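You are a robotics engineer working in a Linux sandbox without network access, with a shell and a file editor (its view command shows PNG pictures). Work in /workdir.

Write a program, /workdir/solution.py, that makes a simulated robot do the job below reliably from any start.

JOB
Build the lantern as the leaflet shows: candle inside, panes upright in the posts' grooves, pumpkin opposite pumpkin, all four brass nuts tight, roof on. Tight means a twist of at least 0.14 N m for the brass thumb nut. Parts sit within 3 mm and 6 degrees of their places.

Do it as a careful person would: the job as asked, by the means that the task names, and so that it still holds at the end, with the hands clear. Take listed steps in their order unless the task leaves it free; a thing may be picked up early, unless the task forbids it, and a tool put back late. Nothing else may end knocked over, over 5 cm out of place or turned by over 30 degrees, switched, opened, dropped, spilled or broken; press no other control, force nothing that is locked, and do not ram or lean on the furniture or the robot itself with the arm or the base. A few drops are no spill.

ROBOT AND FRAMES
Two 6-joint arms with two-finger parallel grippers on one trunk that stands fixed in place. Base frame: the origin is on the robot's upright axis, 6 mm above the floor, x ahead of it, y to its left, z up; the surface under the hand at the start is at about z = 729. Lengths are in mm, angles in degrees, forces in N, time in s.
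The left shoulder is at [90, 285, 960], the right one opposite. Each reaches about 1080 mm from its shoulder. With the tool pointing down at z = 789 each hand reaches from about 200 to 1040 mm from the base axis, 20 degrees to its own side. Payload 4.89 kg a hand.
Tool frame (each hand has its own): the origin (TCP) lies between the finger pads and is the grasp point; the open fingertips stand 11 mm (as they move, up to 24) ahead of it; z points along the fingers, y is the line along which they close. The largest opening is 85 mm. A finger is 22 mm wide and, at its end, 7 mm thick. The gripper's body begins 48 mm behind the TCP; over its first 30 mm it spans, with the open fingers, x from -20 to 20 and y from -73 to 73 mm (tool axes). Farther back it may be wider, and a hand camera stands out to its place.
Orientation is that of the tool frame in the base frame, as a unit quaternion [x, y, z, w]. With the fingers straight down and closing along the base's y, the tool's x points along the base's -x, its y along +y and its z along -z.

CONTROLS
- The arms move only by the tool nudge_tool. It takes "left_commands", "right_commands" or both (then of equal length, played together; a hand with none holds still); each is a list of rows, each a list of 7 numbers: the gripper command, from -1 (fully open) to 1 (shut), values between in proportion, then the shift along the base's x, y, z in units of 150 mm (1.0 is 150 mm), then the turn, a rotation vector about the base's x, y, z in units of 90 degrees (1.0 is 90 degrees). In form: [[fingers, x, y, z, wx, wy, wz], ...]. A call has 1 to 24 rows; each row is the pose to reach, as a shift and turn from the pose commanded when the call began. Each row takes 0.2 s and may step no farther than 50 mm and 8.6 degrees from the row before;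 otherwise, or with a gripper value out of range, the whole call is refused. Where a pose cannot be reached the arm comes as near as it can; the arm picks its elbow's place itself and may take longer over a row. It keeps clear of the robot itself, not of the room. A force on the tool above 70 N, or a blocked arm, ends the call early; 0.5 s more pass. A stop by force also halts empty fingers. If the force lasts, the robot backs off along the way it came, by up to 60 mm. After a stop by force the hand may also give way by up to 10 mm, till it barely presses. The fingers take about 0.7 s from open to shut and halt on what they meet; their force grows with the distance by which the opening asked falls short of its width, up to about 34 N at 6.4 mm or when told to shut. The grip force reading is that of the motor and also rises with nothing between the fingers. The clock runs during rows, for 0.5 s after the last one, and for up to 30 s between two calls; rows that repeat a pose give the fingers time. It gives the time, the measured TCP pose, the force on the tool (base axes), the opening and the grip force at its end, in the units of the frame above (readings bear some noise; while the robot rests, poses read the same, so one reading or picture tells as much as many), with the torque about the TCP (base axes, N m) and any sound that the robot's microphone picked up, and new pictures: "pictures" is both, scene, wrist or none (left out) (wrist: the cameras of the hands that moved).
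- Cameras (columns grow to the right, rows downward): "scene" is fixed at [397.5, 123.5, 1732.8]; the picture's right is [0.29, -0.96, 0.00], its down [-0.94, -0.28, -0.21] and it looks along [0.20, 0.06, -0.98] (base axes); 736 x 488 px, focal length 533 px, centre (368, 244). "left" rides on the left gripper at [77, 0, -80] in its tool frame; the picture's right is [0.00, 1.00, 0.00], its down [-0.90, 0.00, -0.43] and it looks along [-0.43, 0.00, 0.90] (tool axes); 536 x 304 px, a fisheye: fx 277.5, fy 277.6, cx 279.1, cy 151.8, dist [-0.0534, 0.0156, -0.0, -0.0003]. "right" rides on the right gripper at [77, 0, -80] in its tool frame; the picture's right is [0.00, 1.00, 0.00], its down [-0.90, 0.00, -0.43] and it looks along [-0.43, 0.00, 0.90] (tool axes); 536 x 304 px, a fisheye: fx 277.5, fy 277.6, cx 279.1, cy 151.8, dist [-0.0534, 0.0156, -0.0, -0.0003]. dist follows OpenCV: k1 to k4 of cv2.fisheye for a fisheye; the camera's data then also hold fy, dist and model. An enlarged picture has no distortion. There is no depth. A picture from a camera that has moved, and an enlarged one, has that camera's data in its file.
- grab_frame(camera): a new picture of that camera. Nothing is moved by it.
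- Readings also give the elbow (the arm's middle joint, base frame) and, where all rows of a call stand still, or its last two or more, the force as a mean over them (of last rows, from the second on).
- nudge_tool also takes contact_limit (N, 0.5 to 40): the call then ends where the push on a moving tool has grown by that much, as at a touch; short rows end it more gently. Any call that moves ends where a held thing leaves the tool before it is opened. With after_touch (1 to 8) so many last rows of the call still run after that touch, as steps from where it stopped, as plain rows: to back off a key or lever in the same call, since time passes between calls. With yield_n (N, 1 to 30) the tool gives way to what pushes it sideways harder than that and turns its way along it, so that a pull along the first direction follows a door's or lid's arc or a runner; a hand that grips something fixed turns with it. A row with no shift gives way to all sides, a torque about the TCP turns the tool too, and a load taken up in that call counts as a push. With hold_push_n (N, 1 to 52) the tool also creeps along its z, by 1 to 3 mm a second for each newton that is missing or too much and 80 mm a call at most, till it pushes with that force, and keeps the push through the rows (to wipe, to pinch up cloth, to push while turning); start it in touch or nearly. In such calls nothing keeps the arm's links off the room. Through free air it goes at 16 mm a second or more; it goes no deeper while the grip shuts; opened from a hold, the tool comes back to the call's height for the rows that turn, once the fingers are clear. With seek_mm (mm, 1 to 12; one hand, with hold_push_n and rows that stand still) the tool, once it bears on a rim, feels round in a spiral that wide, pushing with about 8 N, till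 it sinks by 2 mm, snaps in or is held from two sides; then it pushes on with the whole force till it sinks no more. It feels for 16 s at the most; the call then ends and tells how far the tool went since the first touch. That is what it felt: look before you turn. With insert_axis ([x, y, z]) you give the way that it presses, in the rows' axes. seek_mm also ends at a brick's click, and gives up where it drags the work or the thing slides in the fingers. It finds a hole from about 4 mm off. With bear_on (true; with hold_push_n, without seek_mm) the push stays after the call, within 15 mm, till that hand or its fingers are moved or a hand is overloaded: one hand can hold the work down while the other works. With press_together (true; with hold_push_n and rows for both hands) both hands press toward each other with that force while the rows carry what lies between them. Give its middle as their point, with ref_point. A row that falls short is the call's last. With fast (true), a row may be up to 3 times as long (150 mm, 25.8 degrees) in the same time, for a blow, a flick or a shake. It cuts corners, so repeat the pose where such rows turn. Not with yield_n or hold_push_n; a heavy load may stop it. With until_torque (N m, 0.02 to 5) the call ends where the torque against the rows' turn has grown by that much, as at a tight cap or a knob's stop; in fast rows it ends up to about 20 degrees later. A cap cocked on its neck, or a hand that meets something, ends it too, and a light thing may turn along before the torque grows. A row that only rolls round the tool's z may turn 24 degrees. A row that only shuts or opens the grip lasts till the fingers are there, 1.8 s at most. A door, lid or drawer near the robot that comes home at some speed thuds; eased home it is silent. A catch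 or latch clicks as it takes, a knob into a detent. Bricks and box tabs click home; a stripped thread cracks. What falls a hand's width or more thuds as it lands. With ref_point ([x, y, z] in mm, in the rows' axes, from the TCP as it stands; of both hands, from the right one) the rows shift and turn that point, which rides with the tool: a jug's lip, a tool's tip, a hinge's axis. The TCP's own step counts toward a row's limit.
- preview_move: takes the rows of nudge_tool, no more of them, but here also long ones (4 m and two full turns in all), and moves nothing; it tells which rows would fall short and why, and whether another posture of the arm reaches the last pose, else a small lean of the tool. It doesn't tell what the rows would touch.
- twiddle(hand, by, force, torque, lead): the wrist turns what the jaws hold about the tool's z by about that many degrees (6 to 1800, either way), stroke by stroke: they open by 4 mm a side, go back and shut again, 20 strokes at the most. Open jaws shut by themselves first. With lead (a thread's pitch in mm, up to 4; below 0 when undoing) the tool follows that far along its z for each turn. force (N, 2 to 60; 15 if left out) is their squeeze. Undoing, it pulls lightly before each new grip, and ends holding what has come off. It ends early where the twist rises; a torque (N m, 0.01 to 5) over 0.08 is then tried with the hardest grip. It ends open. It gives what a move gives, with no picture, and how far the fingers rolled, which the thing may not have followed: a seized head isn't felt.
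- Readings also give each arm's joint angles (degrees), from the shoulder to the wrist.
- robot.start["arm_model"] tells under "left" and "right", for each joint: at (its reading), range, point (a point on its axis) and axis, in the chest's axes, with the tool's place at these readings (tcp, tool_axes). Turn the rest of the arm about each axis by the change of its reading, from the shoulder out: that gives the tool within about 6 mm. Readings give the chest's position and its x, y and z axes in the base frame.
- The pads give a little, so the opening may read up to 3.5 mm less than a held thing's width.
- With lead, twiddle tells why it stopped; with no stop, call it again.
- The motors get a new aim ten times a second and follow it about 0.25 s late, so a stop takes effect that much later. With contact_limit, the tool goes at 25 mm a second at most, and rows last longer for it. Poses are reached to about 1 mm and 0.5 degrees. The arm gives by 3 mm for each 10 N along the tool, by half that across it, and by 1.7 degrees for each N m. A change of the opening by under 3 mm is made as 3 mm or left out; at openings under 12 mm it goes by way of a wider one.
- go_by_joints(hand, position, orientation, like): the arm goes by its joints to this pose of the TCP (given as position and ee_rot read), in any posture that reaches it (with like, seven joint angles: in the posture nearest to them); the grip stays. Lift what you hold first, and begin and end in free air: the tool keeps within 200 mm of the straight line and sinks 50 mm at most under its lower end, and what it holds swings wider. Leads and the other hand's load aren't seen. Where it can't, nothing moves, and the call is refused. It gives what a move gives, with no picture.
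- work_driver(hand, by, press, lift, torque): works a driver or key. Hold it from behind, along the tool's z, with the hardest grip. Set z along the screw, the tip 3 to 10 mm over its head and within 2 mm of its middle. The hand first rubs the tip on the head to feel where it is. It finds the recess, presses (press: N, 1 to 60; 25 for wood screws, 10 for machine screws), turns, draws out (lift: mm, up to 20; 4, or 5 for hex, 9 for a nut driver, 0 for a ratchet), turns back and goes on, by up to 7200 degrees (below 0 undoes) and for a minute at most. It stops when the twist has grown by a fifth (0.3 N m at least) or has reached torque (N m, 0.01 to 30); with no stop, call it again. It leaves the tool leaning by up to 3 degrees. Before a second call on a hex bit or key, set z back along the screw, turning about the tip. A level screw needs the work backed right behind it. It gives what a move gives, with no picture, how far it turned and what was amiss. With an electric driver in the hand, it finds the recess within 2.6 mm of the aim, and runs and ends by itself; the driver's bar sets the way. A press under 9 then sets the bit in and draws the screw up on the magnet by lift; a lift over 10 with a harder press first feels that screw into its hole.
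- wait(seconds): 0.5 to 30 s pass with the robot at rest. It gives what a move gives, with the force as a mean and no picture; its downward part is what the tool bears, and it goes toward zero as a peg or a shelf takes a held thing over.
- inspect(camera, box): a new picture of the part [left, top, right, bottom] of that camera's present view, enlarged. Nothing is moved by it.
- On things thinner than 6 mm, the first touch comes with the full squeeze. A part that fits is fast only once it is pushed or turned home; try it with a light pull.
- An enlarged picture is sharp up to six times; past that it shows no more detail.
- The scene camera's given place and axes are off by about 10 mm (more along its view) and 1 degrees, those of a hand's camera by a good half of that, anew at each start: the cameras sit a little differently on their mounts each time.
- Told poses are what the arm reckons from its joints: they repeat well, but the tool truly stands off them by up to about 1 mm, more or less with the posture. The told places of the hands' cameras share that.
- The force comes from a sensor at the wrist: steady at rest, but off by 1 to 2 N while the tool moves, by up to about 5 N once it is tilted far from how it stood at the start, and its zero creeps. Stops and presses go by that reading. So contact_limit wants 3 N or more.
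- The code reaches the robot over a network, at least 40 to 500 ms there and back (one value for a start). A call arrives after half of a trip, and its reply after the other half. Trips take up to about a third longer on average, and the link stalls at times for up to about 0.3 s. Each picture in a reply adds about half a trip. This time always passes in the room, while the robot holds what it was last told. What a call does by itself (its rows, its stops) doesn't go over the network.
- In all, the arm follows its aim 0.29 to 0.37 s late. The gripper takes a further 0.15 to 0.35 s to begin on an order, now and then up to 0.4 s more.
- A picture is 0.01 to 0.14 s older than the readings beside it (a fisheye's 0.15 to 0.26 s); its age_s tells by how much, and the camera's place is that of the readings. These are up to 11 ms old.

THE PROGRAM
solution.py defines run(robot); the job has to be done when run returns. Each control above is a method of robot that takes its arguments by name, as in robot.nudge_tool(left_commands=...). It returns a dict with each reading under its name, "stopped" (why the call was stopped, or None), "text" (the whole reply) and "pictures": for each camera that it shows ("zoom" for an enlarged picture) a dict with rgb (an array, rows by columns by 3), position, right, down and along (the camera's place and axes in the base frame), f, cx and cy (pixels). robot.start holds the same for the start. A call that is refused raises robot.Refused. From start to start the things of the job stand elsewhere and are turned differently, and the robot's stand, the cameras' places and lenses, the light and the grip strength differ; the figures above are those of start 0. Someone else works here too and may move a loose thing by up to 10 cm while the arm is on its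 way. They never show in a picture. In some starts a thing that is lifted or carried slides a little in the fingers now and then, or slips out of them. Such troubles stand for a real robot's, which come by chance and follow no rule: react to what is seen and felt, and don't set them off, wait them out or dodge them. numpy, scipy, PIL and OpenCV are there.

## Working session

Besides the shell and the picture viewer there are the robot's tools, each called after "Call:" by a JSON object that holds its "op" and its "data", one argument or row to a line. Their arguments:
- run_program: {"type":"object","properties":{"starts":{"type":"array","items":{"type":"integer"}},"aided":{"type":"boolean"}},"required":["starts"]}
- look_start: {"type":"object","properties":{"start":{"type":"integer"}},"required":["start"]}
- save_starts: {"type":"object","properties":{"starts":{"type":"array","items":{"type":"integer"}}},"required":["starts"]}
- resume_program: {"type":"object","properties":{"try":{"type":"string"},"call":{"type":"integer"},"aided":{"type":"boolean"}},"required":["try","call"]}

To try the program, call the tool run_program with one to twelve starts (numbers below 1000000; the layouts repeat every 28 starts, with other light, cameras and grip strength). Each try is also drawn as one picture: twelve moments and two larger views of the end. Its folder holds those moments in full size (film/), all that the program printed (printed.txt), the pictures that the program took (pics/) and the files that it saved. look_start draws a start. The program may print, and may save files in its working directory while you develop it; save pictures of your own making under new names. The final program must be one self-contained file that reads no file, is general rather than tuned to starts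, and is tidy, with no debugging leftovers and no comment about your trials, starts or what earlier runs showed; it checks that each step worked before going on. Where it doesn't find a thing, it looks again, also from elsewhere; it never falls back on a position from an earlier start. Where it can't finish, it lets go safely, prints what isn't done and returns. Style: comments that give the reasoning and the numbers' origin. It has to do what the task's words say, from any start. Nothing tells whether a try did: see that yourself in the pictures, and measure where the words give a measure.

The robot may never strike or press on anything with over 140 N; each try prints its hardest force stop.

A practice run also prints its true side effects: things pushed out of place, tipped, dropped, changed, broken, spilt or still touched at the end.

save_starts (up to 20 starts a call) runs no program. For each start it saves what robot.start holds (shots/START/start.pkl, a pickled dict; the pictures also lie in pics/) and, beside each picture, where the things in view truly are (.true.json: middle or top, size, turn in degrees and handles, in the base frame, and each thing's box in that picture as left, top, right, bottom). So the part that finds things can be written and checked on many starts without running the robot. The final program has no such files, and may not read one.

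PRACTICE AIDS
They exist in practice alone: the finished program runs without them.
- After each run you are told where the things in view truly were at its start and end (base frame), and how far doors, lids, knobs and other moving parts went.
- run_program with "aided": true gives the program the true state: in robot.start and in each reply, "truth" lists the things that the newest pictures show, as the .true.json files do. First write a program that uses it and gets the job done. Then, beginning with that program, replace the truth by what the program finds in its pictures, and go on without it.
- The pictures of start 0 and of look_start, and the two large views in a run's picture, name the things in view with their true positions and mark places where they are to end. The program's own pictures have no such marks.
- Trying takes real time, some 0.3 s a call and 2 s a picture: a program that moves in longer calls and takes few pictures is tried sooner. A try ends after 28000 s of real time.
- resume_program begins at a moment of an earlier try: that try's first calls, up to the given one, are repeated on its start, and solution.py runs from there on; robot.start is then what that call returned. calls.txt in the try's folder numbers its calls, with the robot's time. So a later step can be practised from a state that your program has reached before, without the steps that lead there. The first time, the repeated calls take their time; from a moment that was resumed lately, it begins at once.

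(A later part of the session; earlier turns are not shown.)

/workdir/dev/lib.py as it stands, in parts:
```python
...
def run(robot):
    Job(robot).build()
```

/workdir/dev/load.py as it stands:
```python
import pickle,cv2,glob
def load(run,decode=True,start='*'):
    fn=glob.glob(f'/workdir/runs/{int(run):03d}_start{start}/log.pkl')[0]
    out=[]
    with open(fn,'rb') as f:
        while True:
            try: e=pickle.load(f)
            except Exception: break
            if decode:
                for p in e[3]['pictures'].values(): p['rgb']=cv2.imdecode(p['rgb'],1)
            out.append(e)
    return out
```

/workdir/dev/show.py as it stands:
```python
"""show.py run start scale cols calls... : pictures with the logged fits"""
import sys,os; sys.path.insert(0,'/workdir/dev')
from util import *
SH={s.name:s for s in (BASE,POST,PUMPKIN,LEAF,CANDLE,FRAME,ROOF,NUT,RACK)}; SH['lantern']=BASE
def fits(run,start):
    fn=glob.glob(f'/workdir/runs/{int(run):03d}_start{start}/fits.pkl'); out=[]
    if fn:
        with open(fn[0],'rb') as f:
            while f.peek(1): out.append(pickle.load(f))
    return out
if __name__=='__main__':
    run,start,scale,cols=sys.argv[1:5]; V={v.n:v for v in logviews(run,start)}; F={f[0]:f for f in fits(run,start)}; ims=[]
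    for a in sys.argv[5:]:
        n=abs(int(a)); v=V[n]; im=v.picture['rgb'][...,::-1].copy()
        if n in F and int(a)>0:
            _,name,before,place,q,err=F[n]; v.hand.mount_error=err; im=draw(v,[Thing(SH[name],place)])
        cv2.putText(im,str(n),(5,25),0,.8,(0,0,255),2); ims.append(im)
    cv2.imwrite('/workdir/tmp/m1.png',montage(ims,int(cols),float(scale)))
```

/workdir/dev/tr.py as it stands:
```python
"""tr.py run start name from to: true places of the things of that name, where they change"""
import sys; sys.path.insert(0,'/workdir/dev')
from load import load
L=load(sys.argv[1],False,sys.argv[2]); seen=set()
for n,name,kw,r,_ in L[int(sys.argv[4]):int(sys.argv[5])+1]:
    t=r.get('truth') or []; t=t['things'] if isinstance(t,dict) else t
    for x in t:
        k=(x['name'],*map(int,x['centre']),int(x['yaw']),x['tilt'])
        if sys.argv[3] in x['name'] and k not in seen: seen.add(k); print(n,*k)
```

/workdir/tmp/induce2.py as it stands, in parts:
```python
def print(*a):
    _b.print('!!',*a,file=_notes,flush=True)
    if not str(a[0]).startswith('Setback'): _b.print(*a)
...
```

Call:
{"op": "run_program", "data": {
  "starts": [68,69,70,71,72,73],
  "aided": true
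}}

```text
start 68: the program ran to its end; ended at 3787 s after 2263 calls; force stops 0; side effects: none; picture: runs/025_start68/film.png
truly, at the start (base frame, mm): lantern base middle [655.0, 220.0, 796.0], turned 10.0 degrees; grooved post middle [531.0, 368.0, 779.0], turned -113.0 degrees; grooved post middle [508.0, 447.0, 779.0], turned -27.0 degrees; grooved post middle [577.0, 467.0, 779.0], turned -106.0 degrees; grooved post middle [823.0, 477.0, 779.0], turned 168.0 degrees; pumpkin pane middle [630.0, 367.0, 783.0], turned -80.0 degrees; leaf pane middle [587.0, 359.0, 783.0], turned -80.0 degrees; pumpkin pane middle [673.0, 375.0, 783.0], turned -80.0 degrees; leaf pane middle [717.0, 383.0, 783.0], turned -80.0 degrees; battery candle middle [400.0, 16.0, 765.0], turned -47.0 degrees; lantern frame middle [677.0, 13.0, 739.0], turned -64.0 degrees; lantern roof middle [859.0, -73.0, 755.0], turned -96.0 degrees; brass thumb nut middle [508.0, 247.0, 744.0], turned -120.0 degrees; brass thumb nut middle [793.0, -69.0, 744.0], turned 177.0 degrees; brass thumb nut middle [385.0, 73.0, 744.0], turned -24.0 degrees; brass thumb nut middle [498.0, -11.0, 744.0], turned 27.0 degrees
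truly, at the end (base frame, mm): lantern base middle [654.0, 220.0, 796.0], turned 10.0 degrees; grooved post middle [607.0, 253.0, 794.0], turned -80.0 degrees; grooved post middle [622.0, 174.0, 794.0], turned 10.0 degrees; grooved post middle [700.0, 188.0, 794.0], turned 101.0 degrees; grooved post middle [687.0, 267.0, 794.0], turned -170.0 degrees; pumpkin pane middle [662.0, 181.0, 795.0], turned 10.0 degrees; leaf pane middle [614.0, 214.0, 795.0], turned -80.0 degrees; pumpkin pane middle [631.0, 239.0, 785.0], turned 180.0 degrees; leaf pane middle [718.0, 384.0, 783.0], turned -80.0 degrees; lantern frame middle [654.0, 220.0, 844.0], turned -80.0 degrees; lantern roof middle [654.0, 220.0, 863.0], turned 10.0 degrees; brass thumb nut middle [608.0, 253.0, 863.0], turned -163.0 degrees; brass thumb nut middle [622.0, 174.0, 863.0], turned 153.0 degrees; brass thumb nut middle [686.0, 267.0, 863.0], turned -72.0 degrees; brass thumb nut middle [701.0, 188.0, 863.0], turned -26.0 degrees; tail feather middle [603.0, -406.0, 787.0], turned -88.0 degrees
Not done: 1 x pumpkin pane not fitted, 1 x leaf pane not fitted.

start 69: the program ran to its end; ended at 5926 s after 3316 calls; force stops 0; side effects: none; picture: runs/025_start69/film.png
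truly, at the start (base frame, mm): lantern base middle [693.0, 157.0, 792.0], turned 54.0 degrees; grooved post middle [565.0, 463.0, 774.0], turned -83.0 degrees; grooved post middle [717.0, 376.0, 774.0], turned 17.0 degrees; grooved post middle [647.0, 427.0, 774.0], turned -66.0 degrees; grooved post middle [729.0, 433.0, 774.0], turned -166.0 degrees; pumpkin pane middle [549.0, 323.0, 778.0], turned -76.0 degrees; leaf pane middle [506.0, 312.0, 778.0], turned -76.0 degrees; pumpkin pane middle [592.0, 333.0, 778.0], turned -76.0 degrees; leaf pane middle [635.0, 344.0, 778.0], turned -76.0 degrees; battery candle middle [841.0, -112.0, 760.0], turned -164.0 degrees; lantern frame middle [470.0, 30.0, 734.0], turned 107.0 degrees; lantern roof middle [749.0, 21.0, 750.0], turned 178.0 degrees; brass thumb nut middle [580.0, -140.0, 739.0], turned -9.0 degrees; brass thumb nut middle [522.0, 197.0, 739.0], turned 133.0 degrees; brass thumb nut middle [636.0, -73.0, 739.0], turned 126.0 degrees; brass thumb nut middle [732.0, -119.0, 739.0], turned -85.0 degrees
truly, at the end (base frame, mm): lantern base middle [704.0, 158.0, 792.0], turned 58.0 degrees; grooved post middle [691.0, 214.0, 789.0], turned -121.0 degrees; grooved post middle [717.0, 103.0, 789.0], turned 58.0 degrees; grooved post middle [649.0, 145.0, 789.0], turned -32.0 degrees; grooved post middle [759.0, 170.0, 789.0], turned 148.0 degrees; pumpkin pane middle [726.0, 192.0, 790.0], turned -32.0 degrees; leaf pane middle [738.0, 137.0, 790.0], turned 58.0 degrees; pumpkin pane middle [684.0, 124.0, 790.0], turned -32.0 degrees; leaf pane middle [733.0, 141.0, 840.0], turned -140.0 degrees; battery candle middle [705.0, 158.0, 777.0], turned -134.0 degrees; lantern frame middle [569.0, 107.0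, 734.0], turned 109.0 degrees; lantern roof middle [696.0, 160.0, 851.0], turned -36.0 degrees; brass thumb nut middle [691.0, 213.0, 858.0], turned -69.0 degrees; brass thumb nut middle [759.0, 171.0, 858.0], turned 66.0 degrees; brass thumb nut middle [716.0, 103.0, 858.0], turned 65.0 degrees; brass thumb nut middle [677.0, 186.0, 757.0], turned -164.0 degrees
Not done: 1 x leaf pane not fitted, 1 x frame not fitted, 1 x nut not fitted, 1 x roof not fitted.

start 70: the program ran to its end; ended at 2545 s after 1554 calls; force stops 0; side effects: none; picture: runs/025_start70/film.png
truly, at the start (base frame, mm): lantern base middle [528.0, 209.0, 799.0], turned -99.0 degrees; grooved post middle [501.0, 325.0, 782.0], turned -63.0 degrees; grooved post middle [510.0, 535.0, 782.0], turned -6.0 degrees; grooved post middle [654.0, 496.0, 782.0], turned -65.0 degrees; grooved post middle [590.0, 488.0, 782.0], turned -178.0 degrees; pumpkin pane middle [602.0, 364.0, 786.0], turned -67.0 degrees; leaf pane middle [561.0, 347.0, 786.0], turned -67.0 degrees; pumpkin pane middle [642.0, 381.0, 786.0], turned -67.0 degrees; leaf pane middle [683.0, 399.0, 786.0], turned -67.0 degrees; battery candle middle [755.0, 64.0, 768.0], turned 49.0 degrees; lantern frame middle [529.0, 7.0, 742.0], turned -35.0 degrees; lantern roof middle [671.0, 42.0, 758.0], turned 65.0 degrees; brass thumb nut middle [774.0, 213.0, 747.0], turned -70.0 degrees; brass thumb nut middle [661.0, 128.0, 747.0], turned -40.0 degrees; brass thumb nut middle [812.0, -30.0, 747.0], turned 134.0 degrees; brass thumb nut middle [727.0, -98.0, 747.0], turned -154.0 degrees
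truly, at the end (base frame, mm): lantern base middle [523.0, 208.0, 799.0], turned -102.0 degrees; grooved post middle [492.0, 255.0, 797.0], turned -100.0 degrees; grooved post middle [476.0, 177.0, 797.0], turned -12.0 degrees; grooved post middle [554.0, 161.0, 797.0], turned 79.0 degrees; grooved post middle [570.0, 239.0, 797.0], turned 168.0 degrees; pumpkin pane middle [531.0, 248.0, 798.0], turned -11.0 degrees; leaf pane middle [562.0, 200.0, 798.0], turned 78.0 degrees; pumpkin pane middle [514.0, 170.0, 798.0], turned -11.0 degrees; leaf pane middle [634.0, 203.0, 771.0], turned -159.0 degrees; battery candle middle [868.0, -173.0, 756.0], turned -52.0 degrees; lantern frame middle [524.0, 208.0, 847.0], turned -12.0 degrees; lantern roof middle [524.0, 208.0, 866.0], turned 168.0 degrees; brass thumb nut middle [476.0, 177.0, 866.0], turned -139.0 degrees; brass thumb nut middle [492.0, 255.0, 866.0], turned 134.0 degrees; brass thumb nut middle [554.0, 161.0, 866.0], turned 132.0 degrees; brass thumb nut middle [571.0, 239.0, 866.0], turned 175.0 degrees
Not done: 1 x candle not fitted, 1 x leaf pane not fitted.

start 71: the program ran to its end; ended at 3073 s after 1928 calls; force stops 0; side effects: none; picture: runs/025_start71/film.png
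truly, at the start (base frame, mm): lantern base middle [537.0, 141.0, 799.0], turned -117.0 degrees; grooved post middle [548.0, 441.0, 782.0], turned -89.0 degrees; grooved post middle [582.0, 520.0, 782.0], turned -6.0 degrees; grooved post middle [668.0, 460.0, 782.0], turned -101.0 degrees; grooved post middle [825.0, 491.0, 782.0], turned 172.0 degrees; pumpkin pane middle [649.0, 322.0, 786.0], turned -102.0 degrees; leaf pane middle [606.0, 332.0, 786.0], turned -102.0 degrees; pumpkin pane middle [692.0, 313.0, 786.0], turned -102.0 degrees; leaf pane middle [735.0, 303.0, 786.0], turned -102.0 degrees; battery candle middle [542.0, -173.0, 767.0], turned 11.0 degrees; lantern frame middle [460.0, -18.0, 742.0], turned -106.0 degrees; lantern roof middle [690.0, -34.0, 757.0], turned 111.0 degrees; brass thumb nut middle [692.0, 108.0, 746.0], turned 31.0 degrees; brass thumb nut middle [660.0, -106.0, 746.0], turned 46.0 degrees; brass thumb nut middle [603.0, -15.0, 746.0], turned -34.0 degrees; brass thumb nut middle [645.0, 136.0, 746.0], turned 113.0 degrees
truly, at the end (base frame, mm): lantern base middle [537.0, 140.0, 799.0], turned -117.0 degrees; grooved post middle [519.0, 193.0, 796.0], turned -116.0 degrees; grooved post middle [483.0, 122.0, 796.0], turned -27.0 degrees; grooved post middle [555.0, 86.0, 796.0], turned 153.0 degrees; grooved post middle [591.0, 157.0, 796.0], turned 154.0 degrees; pumpkin pane middle [518.0, 104.0, 797.0], turned 153.0 degrees; leaf pane middle [354.0, 415.0, 739.0], turned -91.0 degrees; pumpkin pane middle [555.0, 174.0, 797.0], turned 153.0 degrees; leaf pane middle [573.0, 121.0, 797.0], turned -117.0 degrees; battery candle middle [234.0, -313.0, 756.0], turned 50.0 degrees; lantern frame middle [537.0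, 140.0, 846.0], turned -117.0 degrees; lantern roof middle [536.0, 140.0, 866.0], turned 63.0 degrees; brass thumb nut middle [520.0, 193.0, 865.0], turned -19.0 degrees; brass thumb nut middle [555.0, 86.0, 865.0], turned -64.0 degrees; brass thumb nut middle [591.0, 157.0, 865.0], turned 71.0 degrees; tail feather middle [572.0, -463.0, 790.0], turned -91.0 degrees
Not done: 1 x candle not fitted, 1 x leaf pane not fitted, 1 x nut not fitted.

start 72: the program ran to its end; ended at 3234 s after 1800 calls; force stops 0; side effects: lantern candle on the floor; picture: runs/025_start72/film.png
truly, at the start (base frame, mm): lantern base middle [474.0, 265.0, 807.0], turned 138.0 degrees; grooved post middle [483.0, 433.0, 789.0], turned -78.0 degrees; grooved post middle [486.0, 492.0, 789.0], turned -4.0 degrees; grooved post middle [687.0, 480.0, 789.0], turned -70.0 degrees; grooved post middle [575.0, 609.0, 789.0], turned 171.0 degrees; pumpkin pane middle [627.0, 404.0, 793.0], turned -86.0 degrees; leaf pane middle [584.0, 401.0, 793.0], turned -86.0 degrees; pumpkin pane middle [671.0, 406.0, 793.0], turned -86.0 degrees; leaf pane middle [715.0, 409.0, 793.0], turned -86.0 degrees; battery candle middle [501.0, 97.0, 775.0], turned 82.0 degrees; lantern frame middle [654.0, 263.0, 749.0], turned 97.0 degrees; lantern roof middle [614.0, 40.0, 765.0], turned -6.0 degrees; brass thumb nut middle [642.0, 130.0, 754.0], turned -104.0 degrees; brass thumb nut middle [453.0, 5.0, 754.0], turned 147.0 degrees; brass thumb nut middle [745.0, -117.0, 754.0], turned 27.0 degrees; brass thumb nut middle [704.0, 48.0, 754.0], turned -138.0 degrees
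truly, at the end (base frame, mm): lantern base middle [474.0, 266.0, 807.0], turned 138.0 degrees; grooved post middle [471.0, 322.0, 804.0], turned -132.0 degrees; grooved post middle [417.0, 263.0, 804.0], turned -42.0 degrees; grooved post middle [639.0, 470.0, 754.0], turned -77.0 degrees; grooved post middle [530.0, 269.0, 804.0], turned 138.0 degrees; pumpkin pane middle [627.0, 404.0, 793.0], turned -86.0 degrees; leaf pane middle [444.0, 292.0, 805.0], turned -133.0 degrees; pumpkin pane middle [669.0, 406.0, 793.0], turned -86.0 degrees; leaf pane middle [503.0, 239.0, 805.0], turned 48.0 degrees; lantern frame middle [475.0, 265.0, 854.0], turned 48.0 degrees; lantern roof middle [475.0, 265.0, 873.0], turned 48.0 degrees; brass thumb nut middle [444.0, 253.0, 771.0], turned 165.0 degrees; brass thumb nut middle [477.0, 209.0, 873.0], turned 100.0 degrees; brass thumb nut middle [531.0, 269.0, 873.0], turned 11.0 degrees; brass thumb nut middle [471.0, 322.0, 873.0], turned 146.0 degrees
Not done: 1 x candle not fitted, 1 x post not fitted, 2 x pumpkin pane not fitted, 1 x nut not fitted.

start 73: the program ran to its end; ended at 2725 s after 1348 calls; force stops 0; side effects: none; picture: runs/025_start73/film.png
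truly, at the start (base frame, mm): lantern base middle [560.0, 151.0, 796.0], turned -148.0 degrees; grooved post middle [540.0, 448.0, 779.0], turned -74.0 degrees; grooved post middle [501.0, 526.0, 779.0], turned 45.0 degrees; grooved post middle [582.0, 462.0, 779.0], turned -101.0 degrees; grooved post middle [640.0, 464.0, 779.0], turned 177.0 degrees; pumpkin pane middle [553.0, 297.0, 783.0], turned -90.0 degrees; leaf pane middle [509.0, 297.0, 783.0], turned -90.0 degrees; pumpkin pane middle [597.0, 297.0, 783.0], turned -90.0 degrees; leaf pane middle [641.0, 298.0, 783.0], turned -90.0 degrees; battery candle middle [716.0, 294.0, 764.0], turned 167.0 degrees; lantern frame middle [431.0, -85.0, 739.0], turned 32.0 degrees; lantern roof middle [801.0, -95.0, 754.0], turned -48.0 degrees; brass thumb nut middle [722.0, 120.0, 743.0], turned -112.0 degrees; brass thumb nut middle [709.0, -146.0, 743.0], turned -41.0 degrees; brass thumb nut middle [656.0, -68.0, 743.0], turned 0.0 degrees; brass thumb nut middle [593.0, 15.0, 743.0], turned -123.0 degrees
truly, at the end (base frame, mm): lantern base middle [558.0, 152.0, 796.0], turned -147.0 degrees; grooved post middle [570.0, 207.0, 793.0], turned -147.0 degrees; grooved post middle [546.0, 96.0, 793.0], turned 33.0 degrees; grooved post middle [503.0, 163.0, 793.0], turned -58.0 degrees; grooved post middle [613.0, 139.0, 793.0], turned 123.0 degrees; pumpkin pane middle [536.0, 185.0, 794.0], turned 33.0 degrees; leaf pane middle [524.0, 130.0, 794.0], turned -57.0 degrees; pumpkin pane middle [580.0, 117.0, 794.0], turned 32.0 degrees; leaf pane middle [642.0, 211.0, 745.0], turned -99.0 degrees; lantern frame middle [559.0, 151.0, 843.0], turned 33.0 degrees; lantern roof middle [559.0, 151.0, 863.0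], turned -147.0 degrees; brass thumb nut middle [546.0, 96.0, 863.0], turned -140.0 degrees; brass thumb nut middle [589.0, 122.0, 858.0], turned -42.0 degrees; brass thumb nut middle [614.0, 139.0, 863.0], turned -94.0 degrees; brass thumb nut middle [503.0, 164.0, 863.0], turned 176.0 degrees; tail feather middle [592.0, -408.0, 787.0], turned -89.0 degrees
Not done: 1 x leaf pane not fitted, 1 x nut not fitted.
```

```bash
cd /workdir; cat > dev/drops.py <<'E'
"""drops.py run [start]: what happened after each drop"""
import sys,subprocess,re
out=subprocess.run(['python3','/workdir/dev/digest.py',*sys.argv[1:]],capture_output=True,text=True); on=False
print(out.stderr,end='')
for l in out.stdout.split('\n'):
    if l.startswith('=='): print(l); on=False; continue
    l=re.sub(r'!!the [a-z ]*? is not where it was looked for\.','!nf',l).replace('!!dropped.','').replace('!!the ','!').replace(' leaflet',' lf').replace('left hand did not arrive: ','')
    if 'DROP' in l: on=True; print('*',l.split()[0],re.findall(r'(\w+)\?',l)[0],l[l.index('DROP'):]); continue
    if on or '!' in l: print('   ',re.sub(r' (candle|post|pumpkin|leaf|frame|nut|roof)\?',' ?',l)[:210])
    if ' ok' in l or (' sits' in l and '!' not in l) or 'GAVE' in l: on=False
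E
python3 dev/drops.py 25
```

```text
== 025_start68
* 77 candle DROP0 
    116 strays.52/.58 ?.39/.00t90 ANY.00t0 ?.88/.00t90 ANY.00t0 ?.47/.57t90 ANY.68t103 stop7(y88 l45>l0) v1
    154 strays.52/.58 ?.39/.00t90 ANY.00t0 ?.84/.00t90 ANY.00t0 ?.83/.74 v-0 sits.64/0.18
* 214 post DROP216 
    252 strays.44/.31 ?.46/.02t90 ?.15/.03 ANY.21t145 ?.85/.96 stop5(y-12 l30>l0) v1
    280 strays.44/.31 ?.48/.01t90 ?.16/.03 ANY.19t149 ?.85/.86 v3 v3 v3 v-0 ok
* 409 post DROP204 
    447 strays.43/.22 ?.22/.00t90 ANY.00t0 ?.83/.99t90 stop6(y21 l45>l0) TURN(q0.72|q0.75 -0.38 2.23 0.31) !the arm fell short. v3 v3 v3 v3 v3 v2
    533 strays.39/.35 ?.29/.24 ANY.00t0 ?.27/.06 ANY.25t145 ?.84/.99t90 stop6(y21 l45>l0) TURN(q0.7|q0.75 0.07 -1.43 -0.2) v1
    568 strays.39/.35 ?.32/.03 ANY.00t0 ?.29/.06 ANY.27t145 ?.84/.82 v96 v96 v96 v96 v3 v-0 ok
* 632 pumpkin DROP99 
    670 strays.89/.23 ?.38/.75 ANY.35t0 ?.47/.33 ?.94/.45 v62 v62 v62 v62 v62 v62 v62 v62 v62 v62 s(.66 1.09) v60 s(.70 -1.26) v62 v62 v62 v62 v62 v62 v62 v63 v63 v62 v63 v62 v62 v62 v62 v63 v62 v63 v62 v62 v62 !pu
    919 strays.92/.30 ?.43/.57 ANY.37t0 ?.44/.09 ANY.26t101 ?.43/.00 ANY.00t0 ?.92/.45 ag.61(0.58 -0.11) v62 v62 v62 v62 v62 v62 v62 v62 v62 v63 v62 v62 v62 v62 v62 v62 v62 v63 v62 v62 v62 v62 v62 v62 v62 v62 v62 v
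    1162 strays.87/.31 ?.53/.54 ANY.40t0 ?.39/.32 ANY.35t94 ?.60/.24 ?.98/.45 v62 v62 v62 v62 v62 v63 v62 v63 s(.80 1.01) v61 s(.76 -1.04) v63 lan.49(0.12 -0.40 -0.12) v-1 ok
    1257 !nf
    1282 strays.88/.21 ?.63/.13 ANY.31t0 ?.50/.32 ?.45/.17 !nf
    1327 strays.91/.30 ?.57/.36 ANY.38t0 ?.27/.00 ANY.00t0 ?.49/.27 ?.39/.06 !nf
    1374 strays.87/.43 ?.57/.33 ANY.37t0 ?.36/.28 ANY.33t2 ?.60/.24 ?.40/.29 !nf
    1427 strays.87/.23 ?.64/.13 ANY.28t0 ?.55/.28 ?.46/.07 !nf
    1466 strays.92/.24 ?.55/.32 ANY.34t0 ?.51/.23 ?.26/.07 ?.34/.12 !nf
* 1539 leaf DROP-1 
    1577 strays.04/.06 ?.84/.95 ag.37(0.33 -0.51) !leaf pane is not as it was seen.
    1614 strays.05/.12 ?.84/.95 ag.45(0.96 -0.25) !leaf pane is not as it was seen.
    1645 strays.10/.10 ?.83/.95 ag.39(0.92 -0.57) !leaf pane is not as it was seen.
    1682 strays.03/.05 ?.85/.95 ag.47(0.75 0.15) !leaf pane is not as it was seen.
    1713 strays.08/.09 ?.83/.95 ag.48(0.13 -0.31) !leaf pane is not as it was seen.
    1750 <GAVE UP>
* 1750 frame DROP151 
    1789 strays.27/.24 ?.93/.93 v1 ok
* 1851 nut DROP0 
    1891 strays.62/.05 ?.00/.00 ANY.28t36 ?.89/.85 v0 ok
    1950 !nf
* 1975 nut DROP-1 
    2026 strays.72/.06 ?.00/.00 ANY.27t148 ?.19/.00t145 ANY.00t0 ?.19/.00t145 ?.21/.00t145 ANY.00t0 !nf
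    2077 strays.73/.09 ?.00/.00 ANY.26t153 ?.91/.91t145 ANY.50t22 ?.00/.00 ?.01/.00 ?.27/.00t145 !nf
    2130 strays.64/.06 ?.00/.00 ANY.69t0 v1 ok
* 2196 roof DROP257 
    2236 strays.66/.66 ?.11/.04 ?.10/.04 ?.85/.76 v1 sits.93/0.19 !!Not done: 1 x pumpkin pane not fitted, 1 x leaf pane not fitted. twists
== 025_start69
    77 ?.93/.81 cal10 ?.77/.75 stop4(y33 l0>l0) ag.02(-1.40 -0.32) !candle is not as it was seen.
* 158 candle DROP215 
    213 strays.99/.26 ?.73/.73t90 stop21(y-146 l54>l0) ft-0.78 !the arm fell short. v-1
    261 strays.99/.25 ?.74/.74t90 stop21(y34 l45>l0) TURN(q0.78|q0.8 0.17 1.57 -0.25) v-0
    280 strays.99/.25 ?.16/.00t90 ?.77/.80 v-0 ok
* 344 post DROP208 
    382 strays.51/.33 ?.49/.00t90 ?.15/.00 ANY.00t0 ?.90/.70 v0 ok
* 452 post DROP207 
    490 strays.42/.28 ?.22/.13 ANY.00t0 ?.72/.90t90 ANY.86t90 stop6(y-60 l45>l0) v1
    525 strays.42/.28 ?.33/.23 ANY.00t0 ?.89/.75 v-0 ok
* 554 pumpkin DROP0 
    592 strays.77/.13 ?.77/.95 ag.16(-3.11 -1.52) !pumpkin pane is not as it was seen.
    629 strays.73/.06 ?.69/.92 ANY.48t2 ?.33/.37 ANY.18t112 ?.91/.85 v85 v85 v85 v85 v86 v86 v86 v86 v86 v85 v86 v85 v87 v85 v85 v85 v86 v85 v85 v86 v85 v85 v87 v85 v86 v85 !pumpkin pane does not go in. v-0
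    846 strays.78/.07 ?.78/.95 ag.16(-6.13 -1.13) !pumpkin pane is not as it was seen.
    883 strays.78/.17 ?.68/.92 ANY.68t178 ag.52(-0.64 -0.48) v-1 ok
    912 ?.34/.35 ANY.26t176 !nf
* 989 leaf DROP0 
    1027 strays.89/.00 ?.40/.62 ANY.58t92 ?.28/.57 ANY.33t6 ?.34/.00 ANY.00t0 !nf
    1084 strays.85/.00 ?.37/.17 ANY.25t2 ?.39/.51 ANY.28t59 ?.36/.03 ANY.18t175 !nf
    1135 strays.78/.00 ?.47/.00 ANY.75t91 stop35(y-54 l20>l0) !jaws read 72.9 mm, which is not the leaf pane.
    1182 strays.79/.00 ?.53/.06 ANY.67t89 stop41(y-55 l20>l0) !jaws read 72.5 mm, which is not the leaf pane.
    1222 strays.82/.00 ?.46/.15 ANY.79t89 stop47(y-57 l1>l0) !jaws read 73.1 mm, which is not the leaf pane.
    1270 <GAVE UP>
* 1270 frame DROP134 
    1309 strays.26/.07 ?.94/.92 lan.33(1.96 3.84 2.30) lan.54(2.52 5.15 3.31) v5 v5 v5 v5 v5 v6 v7 v7 v7 v5 lan.44(0.48 -0.16 0.47) v4 v5 v4 v4 v4 v4 v4 v6 v7 v7 lan.43(0.53 0.56 0.45) v4 v4 v6 v7 v4 v4 v7 v4 v7 v5
    1545 strays.42/.02 ?.57/.00 ANY.00t0 ?.93/.91 v4 v7 v5 v5 v7 v5 v5 v7 v7 v5 v4 v7 v4 v4 v4 v4 v6 v4 v4 v4 v4 v7 v4 v4 v7 v4 v4 v6 v4 v4 v6 v4 !frame does not go in. v-0
    1787 strays.30/.04 ?.95/.92 lan.45(1.00 0.21 0.01) v7 v7 v5 v7 v5 v5 v7 v5 v7 v7 lan.46(0.15 1.25 0.47) v19 v7 v7 v7 v7 v5 v7 v5 v4 v7 v5 lan.44(0.82 0.17 0.48) v4 v6 v7 v4 v7 v4 v6 v4 v4 v5 v7 v5 !frame does n
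    2030 strays.27/.05 ?.94/.92 v4 v7 v6 v5 v7 v5 v4 v7 v4 v4 v4 v5 v5 v4 v4 v5 v7 v4 v7 v5 v4 v4 v4 v4 v7 v4 v4 v5 v4 v4 v6 v6 !frame does not go in. v0
    2247 strays.36/.05 ?.31/.01 ANY.00t0 ?.93/.91 v5 v6 v5 v5 v5 v7 v4 v4 v4 v7 v4 v4 v4 v4 v4 v4 v4 v7 v4 v6 v4 v4 v4 v5 s(.85 -1.07) v6 v6 v5 v5 v5 v5 v5 v5 !frame does not go in. v0
    2505 <GAVE UP>
* 2527 nut DROP0 
    2566 strays.69/.07 ?.69/.00t88 ANY.57t58 ?.88/.91 v0 ok
    2620 ?.28/.00t58 ANY.00t0 !nf
* 2653 nut DROP5 
    2705 strays.37/.05 ?.59/.93t88 ANY.37t128 ?.44/.00t145 ?.25/.54t145 ANY.23t145 ?.18/.00t128 !nf
    2752 strays.38/.05 ?.59/.64t88 ANY.37t88 ?.25/.00t58 ANY.00t0 ?.31/.00t145 ANY.00t0 ?.17/.00t88 ?.24/.29t58 ANY.21t58 !nf
    2819 strays.44/.07 ?.61/.68t88 ANY.37t88 ?.28/.66t58 ANY.24t58 ?.31/.00t88 !nf
    2864 strays.43/.07 ?.62/.61t88 ANY.53t121 ?.00/.00 ANY.00t0 ?.31/.00t88 ?.27/.00t145 ANY.22t88 ?.25/.00t145 ANY.21t58 !nf
    2931 <GAVE UP>
* 2931 roof DROP88 
    2970 strays.50/.24 ?.11/.00 ?.22/.81 ANY.54t127 ?.18/.01 !nf
    3013 strays.61/.21 ?.16/.01 ?.23/.83 ANY.64t126 stop15(y-65 l0>l0) TURN(q0.61|q0.77 -2.78 0.03 0.09) v1
    3041 strays.61/.21 ?.17/.01 ?.16/.88 ANY.61t127 stop6(y-0 l45>l0) ag.66(0.11 -0.01) L0.59 ft-0.86 v0
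    3068 strays.61/.21 ?.16/.00 ?.86/.94 v-0 sits.21/0.46 sits.23/0.85 sits.14/0.56(-2.12 -0.41 0.05) !roof is not on its seat.
    3127 strays.99/.28 ?.44/.11 ANY.42t162 ?.38/.74 ANY.30t3 ?.28/.82 ANY.26t168 ?.09/.00 ?.19/.08 ANY.20t0 !nf
    3194 strays.96/.23 ?.00/.00 ANY.78t18 v-0 sits.24/0.23 sits.27/0.98 sits.32/0.55(0.85 -2.01 0.28) !roof is not on its seat.
    3252 strays.99/.20 ?.00/.00 ANY.74t10 v0 sits.19/0.21(1.72 2.93 -0.15) sits.14/0.86 sits.15/0.47(2.69 -0.22 -0.0) !roof is not on its seat.
    3315 <GAVE UP> !!Not done: 1 x leaf pane not fitted, 1 x frame not fitted, 1 x nut not fitted, 1 x roof not twists
== 025_start70
* 75 candle DROP261 
    115 strays.34/.32 ?.19/.00t90 ?.24/.00t90 ?.84/.82t90 cal9 ?.77/.81t90 stop15(y38 l35>l0) !hand touched something on its way to the candle.
    177 strays.42/.28 ?.19/.00t90 ?.77/.81t90 stop15(y38 l35>l0) !hand touched something on its way to the candle.
    211 strays.31/.28 ?.39/.00t90 ?.76/.82t90 stop15(y38 l35>l0) !hand touched something on its way to the candle.
    251 strays.29/.29 ?.77/.82t90 stop15(y39 l35>l0) !hand touched something on its way to the candle.
    283 strays.47/.29 ?.20/.00t90 ?.77/.82t90 stop15(y38 l35>l0) !hand touched something on its way to the candle.
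    323 <GAVE UP>
* 348 post DROP0 
    386 strays.92/.93 ?.65/.37t90 ANY.51t90 ?.58/.39t90 ANY.60t90 stop34(y-24 l54>l0) ag.40(-0.05 0.07) !post is not as it was seen.
    437 strays.89/.93 ?.60/.30t90 ANY.55t90 ?.64/.45t90 ANY.59t90 ?.85/.86 v-0 ok
* 515 post DROP276 
    553 strays.40/.89 ?.32/.04t90 ANY.00t0 ?.52/.52t90 ANY.52t90 ?.77/.76t90 stop6(y-55 l45>l0) v-0
    587 strays.40/.89 ?.37/.06t90 ANY.00t0 ?.11/.00t90 ANY.18t145 ?.90/.86 v96 v96 v0 ok
* 637 pumpkin DROP220 
    675 strays.08/.41 ?.34/.18 ANY.43t165 ?.62/.97 ANY.60t3 ag.61(0.77 -0.04) !jaws read 7.6 mm, which is not the pumpkin pane.
    729 strays.08/.32 ?.68/.97 ANY.76t3 !hand touched something on its way to the pumpkin pane.
    765 strays.10/.38 ?.38/.27 ANY.83t178 v-1 ok
    792 ?.30/.05 !nf
* 872 leaf DROP107 
    910 strays.28/.15 ?.44/.85 ANY.80t90 !leaf pane cannot be gripped where it is.
    949 strays.25/.11 ?.31/.82 ANY.83t90 !leaf pane cannot be gripped where it is.
    982 strays.34/.25 ?.43/.93 ANY.80t90 !leaf pane cannot be gripped where it is.
    1021 strays.27/.12 ?.38/.92 ANY.77t90 !leaf pane cannot be gripped where it is.
    1054 strays.19/.14 ?.38/.86 ANY.69t90 !leaf pane cannot be gripped where it is.
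    1093 <GAVE UP>
* 1093 frame DROP-1 
    1134 strays.10/.11 ?.98/.93 v1 ok
* 1177 nut DROP211 
    1216 strays.09/.04 ?.64/.89t88 ANY.69t85 stop14(y-6 l0>l0) v2
    1242 strays.09/.06 ?.89/.85 v0 ok
    1309 ?.84/.79 ag.04(2.78 -2.47) !nut is not as it was seen.
* 1340 nut DROP131 
    1385 strays.10/.05 ?.88/.79 stop6(y-87 l30>l0) v0
    1403 strays.40/.05 ?.10/.00t145 ?.88/.81 v0 ok
* 1429 roof DROP78 
    1473 strays.53/.53 ?.10/.00 ?.09/.00 ?.30/.95 ANY.61t126 stop15(y-31 l0>l0) ag.65(-0.01 0.21) TURN(q0.59|q0.72 -0.53 -2.5 0.12) v1
    1500 strays.53/.53 ?.10/.00 ?.11/.00 ?.24/.89 ANY.61t127 stop6(y-0 l45>l0) ag.62(-0.11 -0.23) SLID(q0.54 -1.59 1.76) v-0
    1529 strays.53/.53 ?.10/.00 ?.11/.00 ?.75/.00 v1 sits.86/0.17 !!Not done: 1 x candle not fitted, 1 x leaf pane not fitted. twists
== 025_start71
* 75 candle DROP232 
    116 strays.25/.56 ?.50/.00t90 ?.45/.01t90 ANY.00t0 ?.44/.02t90 ANY.00t0 !nf
    165 strays.30/.70 ?.39/.00t90 ANY.00t0 ?.71/.74t90 !candle was lost from sight while the camera was calibrated.
    202 strays.22/.66 ?.62/.00t90 ANY.00t0 ?.48/.00t90 ANY.00t0 ?.72/.76t90 !candle was lost from sight while the camera was calibrated.
    253 strays.25/.65 ?.58/.00t90 ANY.00t0 ?.45/.02t90 ANY.00t0 ?.41/.04t90 ANY.00t0 ?.43/.00t90 ANY.00t0 ?.16/.02t90 ?.27/.00t90 !nf
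    314 strays.35/.79 ?.30/.00t90 ?.40/.01t90 ANY.00t0 ?.74/.73t90 !candle was lost from sight while the camera was calibrated.
    359 <GAVE UP>
* 381 post DROP336 
    420 strays.48/.83 ?.36/.01t90 ANY.00t0 ?.77/.77t90 stop7(y-102 l35>l0) ag.26(-0.16 0.58) !post is not as it was seen.
    465 strays.41/.84 ?.38/.00t90 ANY.00t0 ?.70/.74t90 ANY.58t90 ?.94/.93 v96 v96 v3 v-0 ok
    520 ?.90/.95 !stopped in row 3 (left hand): the held thing left the tool; 
* 653 post DROP35 
    691 strays.41/.17 ?.35/.03t90 ANY.00t0 ?.90/.38t90 stop14(y2 l0>l0) v0
    719 strays.41/.17 ?.39/.02t90 ANY.00t0 ?.90/.94t90 stop6(y-0 l45>l0) ag.84(0.04 1.51) v0
    746 strays.41/.17 ?.32/.03t90 ANY.00t0 ?.89/.89 v-0 ok
* 777 pumpkin DROP192 
    815 strays.10/.49 ?.50/.19 ANY.73t3 ag.69(0.13 0.16) !jaws read 8.1 mm, which is not the pumpkin pane.
    861 strays.11/.31 ?.49/.46 ANY.48t90 ?.47/.10 ANY.00t0 ?.68/.66 ANY.70t3 !jaws read 7.8 mm, which is not the pumpkin pane.
    917 strays.12/.19 ?.42/.00 ANY.00t0 ?.71/.66 ANY.76t3 !jaws read 8.1 mm, which is not the pumpkin pane.
    971 strays.11/.30 ?.49/.25 ?.70/.65 ANY.74t2 !jaws read 8.1 mm, which is not the pumpkin pane.
    1015 strays.11/.36 ?.41/.53 ANY.81t177 ft-0.72 v0 ok
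    1043 ?.32/.03 !nf
* 1121 leaf DROP63 
    1160 strays.93/.60 ?.42/.71t90 ANY.49t90 ?.27/.54t90 ANY.54t88 ?.89/.85t90 stop14(y54 l35>l77) !stopped in row 15 (left hand): the held thing left the tool;
    1218 strays.00/.03 ?.72/.84t90 ANY.72t90 stop17(y57 l0>l0) v1
    1242 strays.00/.03 ?.81/.83t90 stop8(y0 l45>l0) !the arm fell short. v0
    1286 strays.00/.03 ?.84/.83t90 stop8(y0 l45>l0) v1
    1303 strays.00/.03 ?.22/.23 ANY.58t86 ?.08/.00 ANY.00t0 ?.10/.00 ANY.00t0 ?.28/.00 !nf
    1362 strays.02/.32 ?.26/.00 ANY.00t0 ?.92/.84t90 stop8(y-0 l35>l0) v0
    1388 strays.02/.32 ?.23/.00 ?.24/.23 ANY.61t90 stop17(y0 l0>l60) ag.04(-6.54 -0.03) !leaf pane is not as it was seen.
    1427 strays.00/.01 ?.91/.85t90 stop17(y-1 l0>l60) !hand touched something on its way to the leaf pane.
    1463 <GAVE UP>
* 1463 frame DROP111 
    1503 strays.10/.16 ?.98/.93 v0 ok
* 1550 nut DROP0 
    1590 strays.18/.10 ?.89/.88 SLID(q0.9 -0.01 2.84) v1 ok
    1649 ?.39/.87t88 !nf
    1678 strays.16/.10 ?.00/.00 ANY.00t0 ?.38/.51t88 !nf
    1721 strays.21/.05 ?.37/.00t88 ?.34/.85t58 !nf
    1752 strays.11/.05 ?.41/.00t58 ANY.00t0 ?.35/.99t58 ?.33/.00t88 !nf
    1797 strays.15/.07 ?.38/.51t88 ?.38/.00t128 !nf
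    1828 strays.20/.04 ?.34/.00t88 ?.34/.59t88 ?.31/.92t128 !nf
* 1867 roof DROP158 
    1905 strays.47/.23 ?.16/.00 ?.88/.77 v0 ok !!Not done: 1 x candle not fitted, 1 x leaf pane not fitted, 1 x nut not fitted. twists
== 025_start72
* 75 candle DROP3 
    116 strays.18/.47 ?.46/.00t90 ANY.00t0 ?.33/.02t90 ANY.00t0 ?.46/.02t90 ANY.00t0 !nf
    171 strays.13/.69 ?.45/.01t90 ANY.13t1 ?.27/.64t90 ANY.22t86 ?.47/.03t90 ANY.00t0 ?.23/.02t90 ANY.00t0 !nf
    228 strays.14/.63 ?.50/.01t90 ANY.00t0 ?.26/.00t90 ?.39/.15t90 ?.46/.00t90 ANY.00t0 ?.42/.09t90 ANY.00t0 !nf
    289 strays.20/.54 ?.44/.00t90 ANY.00t0 ?.37/.05t90 ANY.00t0 ?.48/.01t90 ANY.00t0 ?.45/.08t90 ANY.00t0 ?.23/.00t90 ?.39/.08t90 ANY.00t0 !nf
    356 strays.14/.64 ?.36/.07t90 ?.51/.03t90 ANY.00t0 ?.37/.01t90 ANY.00t0 ?.42/.10t90 ANY.00t0 ?.42/.09t90 ANY.00t0 ?.21/.01t90 !nf
    423 <GAVE UP>
* 447 post DROP-1 
    485 strays.48/.86 ?.34/.01t90 ANY.00t0 ?.60/.59t90 ANY.58t90 ?.93/.84 v3 v3 v3 v-0 ok
    579 ?.82/.76t90 stop57(y13 l20>l0) !hand touched something on its way to the post.
    609 strays.35/.86 ?.35/.06t90 ANY.00t0 ?.60/.61t90 ANY.85t90 stop59(y13 l20>l0) !hand touched something on its way to the post.
    659 strays.41/.85 ?.50/.07t90 ANY.00t0 ?.90/.81t90 stop51(y13 l20>l0) !hand touched something on its way to the post.
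    699 strays.45/.81 ?.25/.14t90 ANY.00t0 ?.83/.84t90 stop46(y13 l20>l0) !hand touched something on its way to the post.
    745 strays.37/.86 ?.50/.07t90 ANY.00t0 ?.81/.89t90 stop43(y13 l20>l0) !hand touched something on its way to the post.
    785 strays.43/.85 ?.53/.05t90 ANY.00t0 ?.85/.81t90 stop54(y13 l20>l0) !hand touched something on its way to the post.
    831 ?.74/.45 ag.34(0.45 -0.25) !pumpkin pane is not as it was seen.
* 862 pumpkin DROP-1 
    906 strays.10/.14 ?.73/.45 ag.46(1.02 -0.44) !pumpkin pane is not as it was seen.
    937 strays.13/.22 ?.78/.44 ag.46(0.68 0.29) !pumpkin pane is not as it was seen.
    974 strays.09/.28 ?.73/.45 ag.45(0.69 -0.56) !pumpkin pane is not as it was seen.
    1005 strays.11/.18 ?.78/.40 ag.45(0.51 0.60) !pumpkin pane is not as it was seen.
    1042 <GAVE UP>
* 1065 leaf DROP36 
    1104 strays.23/.89 ?.36/.61t90 ANY.42t125 ?.82/.83t90 stop17(y76 l0>l0) v0
    1128 strays.23/.89 ?.15/.00t90 ?.79/.84t90 stop9(y-0 l45>l72) ft-0.79 v1
    1147 strays.23/.89 ?.14/.00t90 ?.82/.88 v-1 ok
    1172 ?.93/.89 !stopped in row 4 (left hand): the held thing left the tool; 
* 1209 frame DROP149 
    1254 strays.03/.32 ?.32/.00 ANY.00t0 ?.93/.89 v1 ok
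* 1307 nut DROP43 
    1347 strays.22/.10 ?.67/.86t88 ANY.66t85 stop6(y-64 l35>l0) !the arm fell short. v0
    1405 strays.22/.14 ?.82/.84 v0 ok
    1452 ?.66/.85t88 ANY.69t88 stop6(y-63 l35>l0) TURN(q0.87|q0.89 0.04 -3.03 -0.08) !the arm fell short. v-0
* 1527 nut DROP151 
    1574 strays.23/.13 ?.29/.00t88 ?.31/.75t128 !nf
    1605 strays.22/.13 ?.85/.00t128 ANY.00t0 ?.03/.00t58 ?.18/.00t88 ?.30/.00t145 !nf
    1650 strays.20/.12 ?.38/.56t88 ?.28/.00t88 ?.16/.00t145 ANY.00t0 !nf
    1689 strays.24/.16 ?.32/.70t58 ?.32/.00t88 !nf
    1726 <GAVE UP>
* 1726 roof DROP204 
    1765 strays.41/.37 ?.00/.00 ?.22/.25 ANY.00t0 ?.80/.79 SLID(q0.89 0.0 3.51) v1 ok !!Not done: 1 x candle not fitted, 1 x post not fitted, 2 x pumpkin pane not fitted, 1 x nut twists
== 025_start73
* 75 candle DROP40 
    115 strays.96/.30 ?.51/.56t90 ANY.77t0 v1 ok
* 167 post DROP79 
    205 strays.88/.35 ?.45/.56t90 ANY.45t90 ?.42/.10 ANY.00t0 ?.88/.91 v96 v96 v0 ok
* 293 post DROP209 
    332 strays.52/.18 ?.34/.00 ANY.45t152 ?.93/.47 v3 v-0 ok
* 368 pumpkin DROP0 
    409 strays.09/.05 ?.89/.56 v-1 ok
* 520 leaf DROP5 
    558 strays.82/.84 ?.46/.43t90 ANY.46t88 ?.17/.57t90 ANY.73t98 stop45(y-13 l46>l68) !hand touched something on its way to the leaf pane.
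    610 strays.82/.87 ?.45/.41t90 ANY.76t98 stop48(y-11 l21>l61) !hand touched something on its way to the leaf pane.
    648 strays.75/.84 ?.38/.58 ANY.74t98 stop47(y-12 l45>l68) !hand touched something on its way to the leaf pane.
    692 strays.85/.94 ?.12/.41t90 ANY.70t82 stop45(y-12 l45>l68) !hand touched something on its way to the leaf pane.
    730 strays.81/.84 ?.36/.51t90 ANY.70t98 stop47(y-11 l21>l61) !hand touched something on its way to the leaf pane.
    774 <GAVE UP>
* 774 frame DROP249 
    814 strays.08/.08 ?.95/.92 v1 ok
* 863 nut DROP-1 
    902 strays.19/.10 ?.87/.84 v0 ok
* 951 nut DROP16 
    990 strays.68/.10 ?.00/.00 ANY.26t165 ?.31/.80t145 ?.32/.00t58 !nf
    1035 strays.66/.16 ?.00/.00 ANY.26t166 ?.37/.51t88 ?.32/.00t58 ?.33/.00t128 !nf
    1078 strays.59/.15 ?.00/.00 ANY.23t159 ?.29/.00t88 ?.31/.74t58 ?.33/.90t128 !nf
    1125 strays.64/.18 ?.00/.00 ANY.23t165 ?.33/.00t128 ?.31/.82t145 !nf
    1164 strays.67/.13 ?.00/.00 ANY.27t160 ?.32/.67t58 ?.31/.00t88 ?.00/.00 ANY.00t0 ?.34/.00t128 !nf
    1221 <GAVE UP>
* 1264 roof DROP103 
    1311 strays.50/.51 ?.14/.45 ANY.16t0 ?.21/.40 ANY.13t113 ?.78/.00 v1 ok !!Not done: 1 x leaf pane not fitted, 1 x nut not fitted. twists
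```

```bash
cd /workdir
grep -h "again" runs/025_start68/notes.txt | awk '$1>1570 && $1<1660' | cut -c1-60; grep -h "again" runs/025_start72/notes.txt | awk '$1>830 && $1<920' | cut -c1-60;  grep -h "again" runs/025_start69/notes.txt | awk '$1>77 && $1<160 || $1>592 && $1<629' | cut -c1-60; grep -h "again" runs/025_start71/notes.txt | awk '$1>420 && $1<465' | cut -c1-60
```

```text
1582   again 0.37 [0.33 -0.51 -0.00 -0.01 -0.00 0.48]
1619   again 0.45 [0.96 -0.25 -0.01 -0.01 -0.00 0.15]
1650   again 0.39 [0.92 -0.57 0.00 -0.01 -0.00 0.40]
836   again 0.34 [0.45 -0.25 0.00 0.00 -0.00 -2.01]
867   again 0.75 [0.70 -0.57 0.03 -0.00 0.00 -0.07]
911   again 0.46 [1.02 -0.44 -0.01 0.00 0.00 -0.45]
105   again 0.02 [-1.40 -0.32 -0.00 0.00 -0.00 0.00]
146   again 0.71 [0.11 -0.27 -0.26 0.01 -0.02 -3.49]
597   again 0.16 [-3.11 -1.52 -0.00 -0.00 0.00 -0.67]
433   again 0.26 [-0.16 0.58 -0.56 0.12 0.00 -0.00]
```

```bash
cd /workdir && python3 dev/show.py 25 68 0.75 2 1579 1582 && cp tmp/m1.png tmp/a1.png && python3 dev/show.py 25 72 0.75 2 836 867 && cp tmp/m1.png tmp/a2.png && python3 dev/show.py 25 71 0.75 1 433 && cp tmp/m1.png tmp/a3.png && python3 dev/show.py 25 69 0.75 1 597 && python3 - <<'E'
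import cv2,numpy as np
a=[cv2.imread(f'/workdir/tmp/{n}.png') for n in('a1','a2','a3','m1')]
cv2.imwrite('/workdir/tmp/m2.png',np.vstack([np.hstack([a[0],a[2]]),np.hstack([a[1],a[3]])]))
E
python3 dev/tr.py 25 68 leaf 1500 1620; python3 dev/tr.py 25 69 pumpkin 585 600
```

```text
1500 leaf pane 587 360 783 -80 0
1500 leaf pane 717 383 783 -80 0
1525 leaf pane 587 360 808 -80 0
1526 leaf pane 586 360 932 -80 0
1527 leaf pane 614 213 932 -79 0
1530 leaf pane 614 214 886 -79 0
1533 leaf pane 614 214 885 -79 0
1534 leaf pane 614 214 795 -79 0
1547 leaf pane 716 383 783 -80 0
1548 leaf pane 716 383 808 -80 0
1549 leaf pane 716 383 933 -80 0
1550 leaf pane 716 383 921 -80 0
1551 leaf pane 718 384 783 -80 2
585 pumpkin pane 549 323 778 -76 0
585 pumpkin pane 662 124 790 -76 1
599 pumpkin pane 661 124 790 -76 1
```

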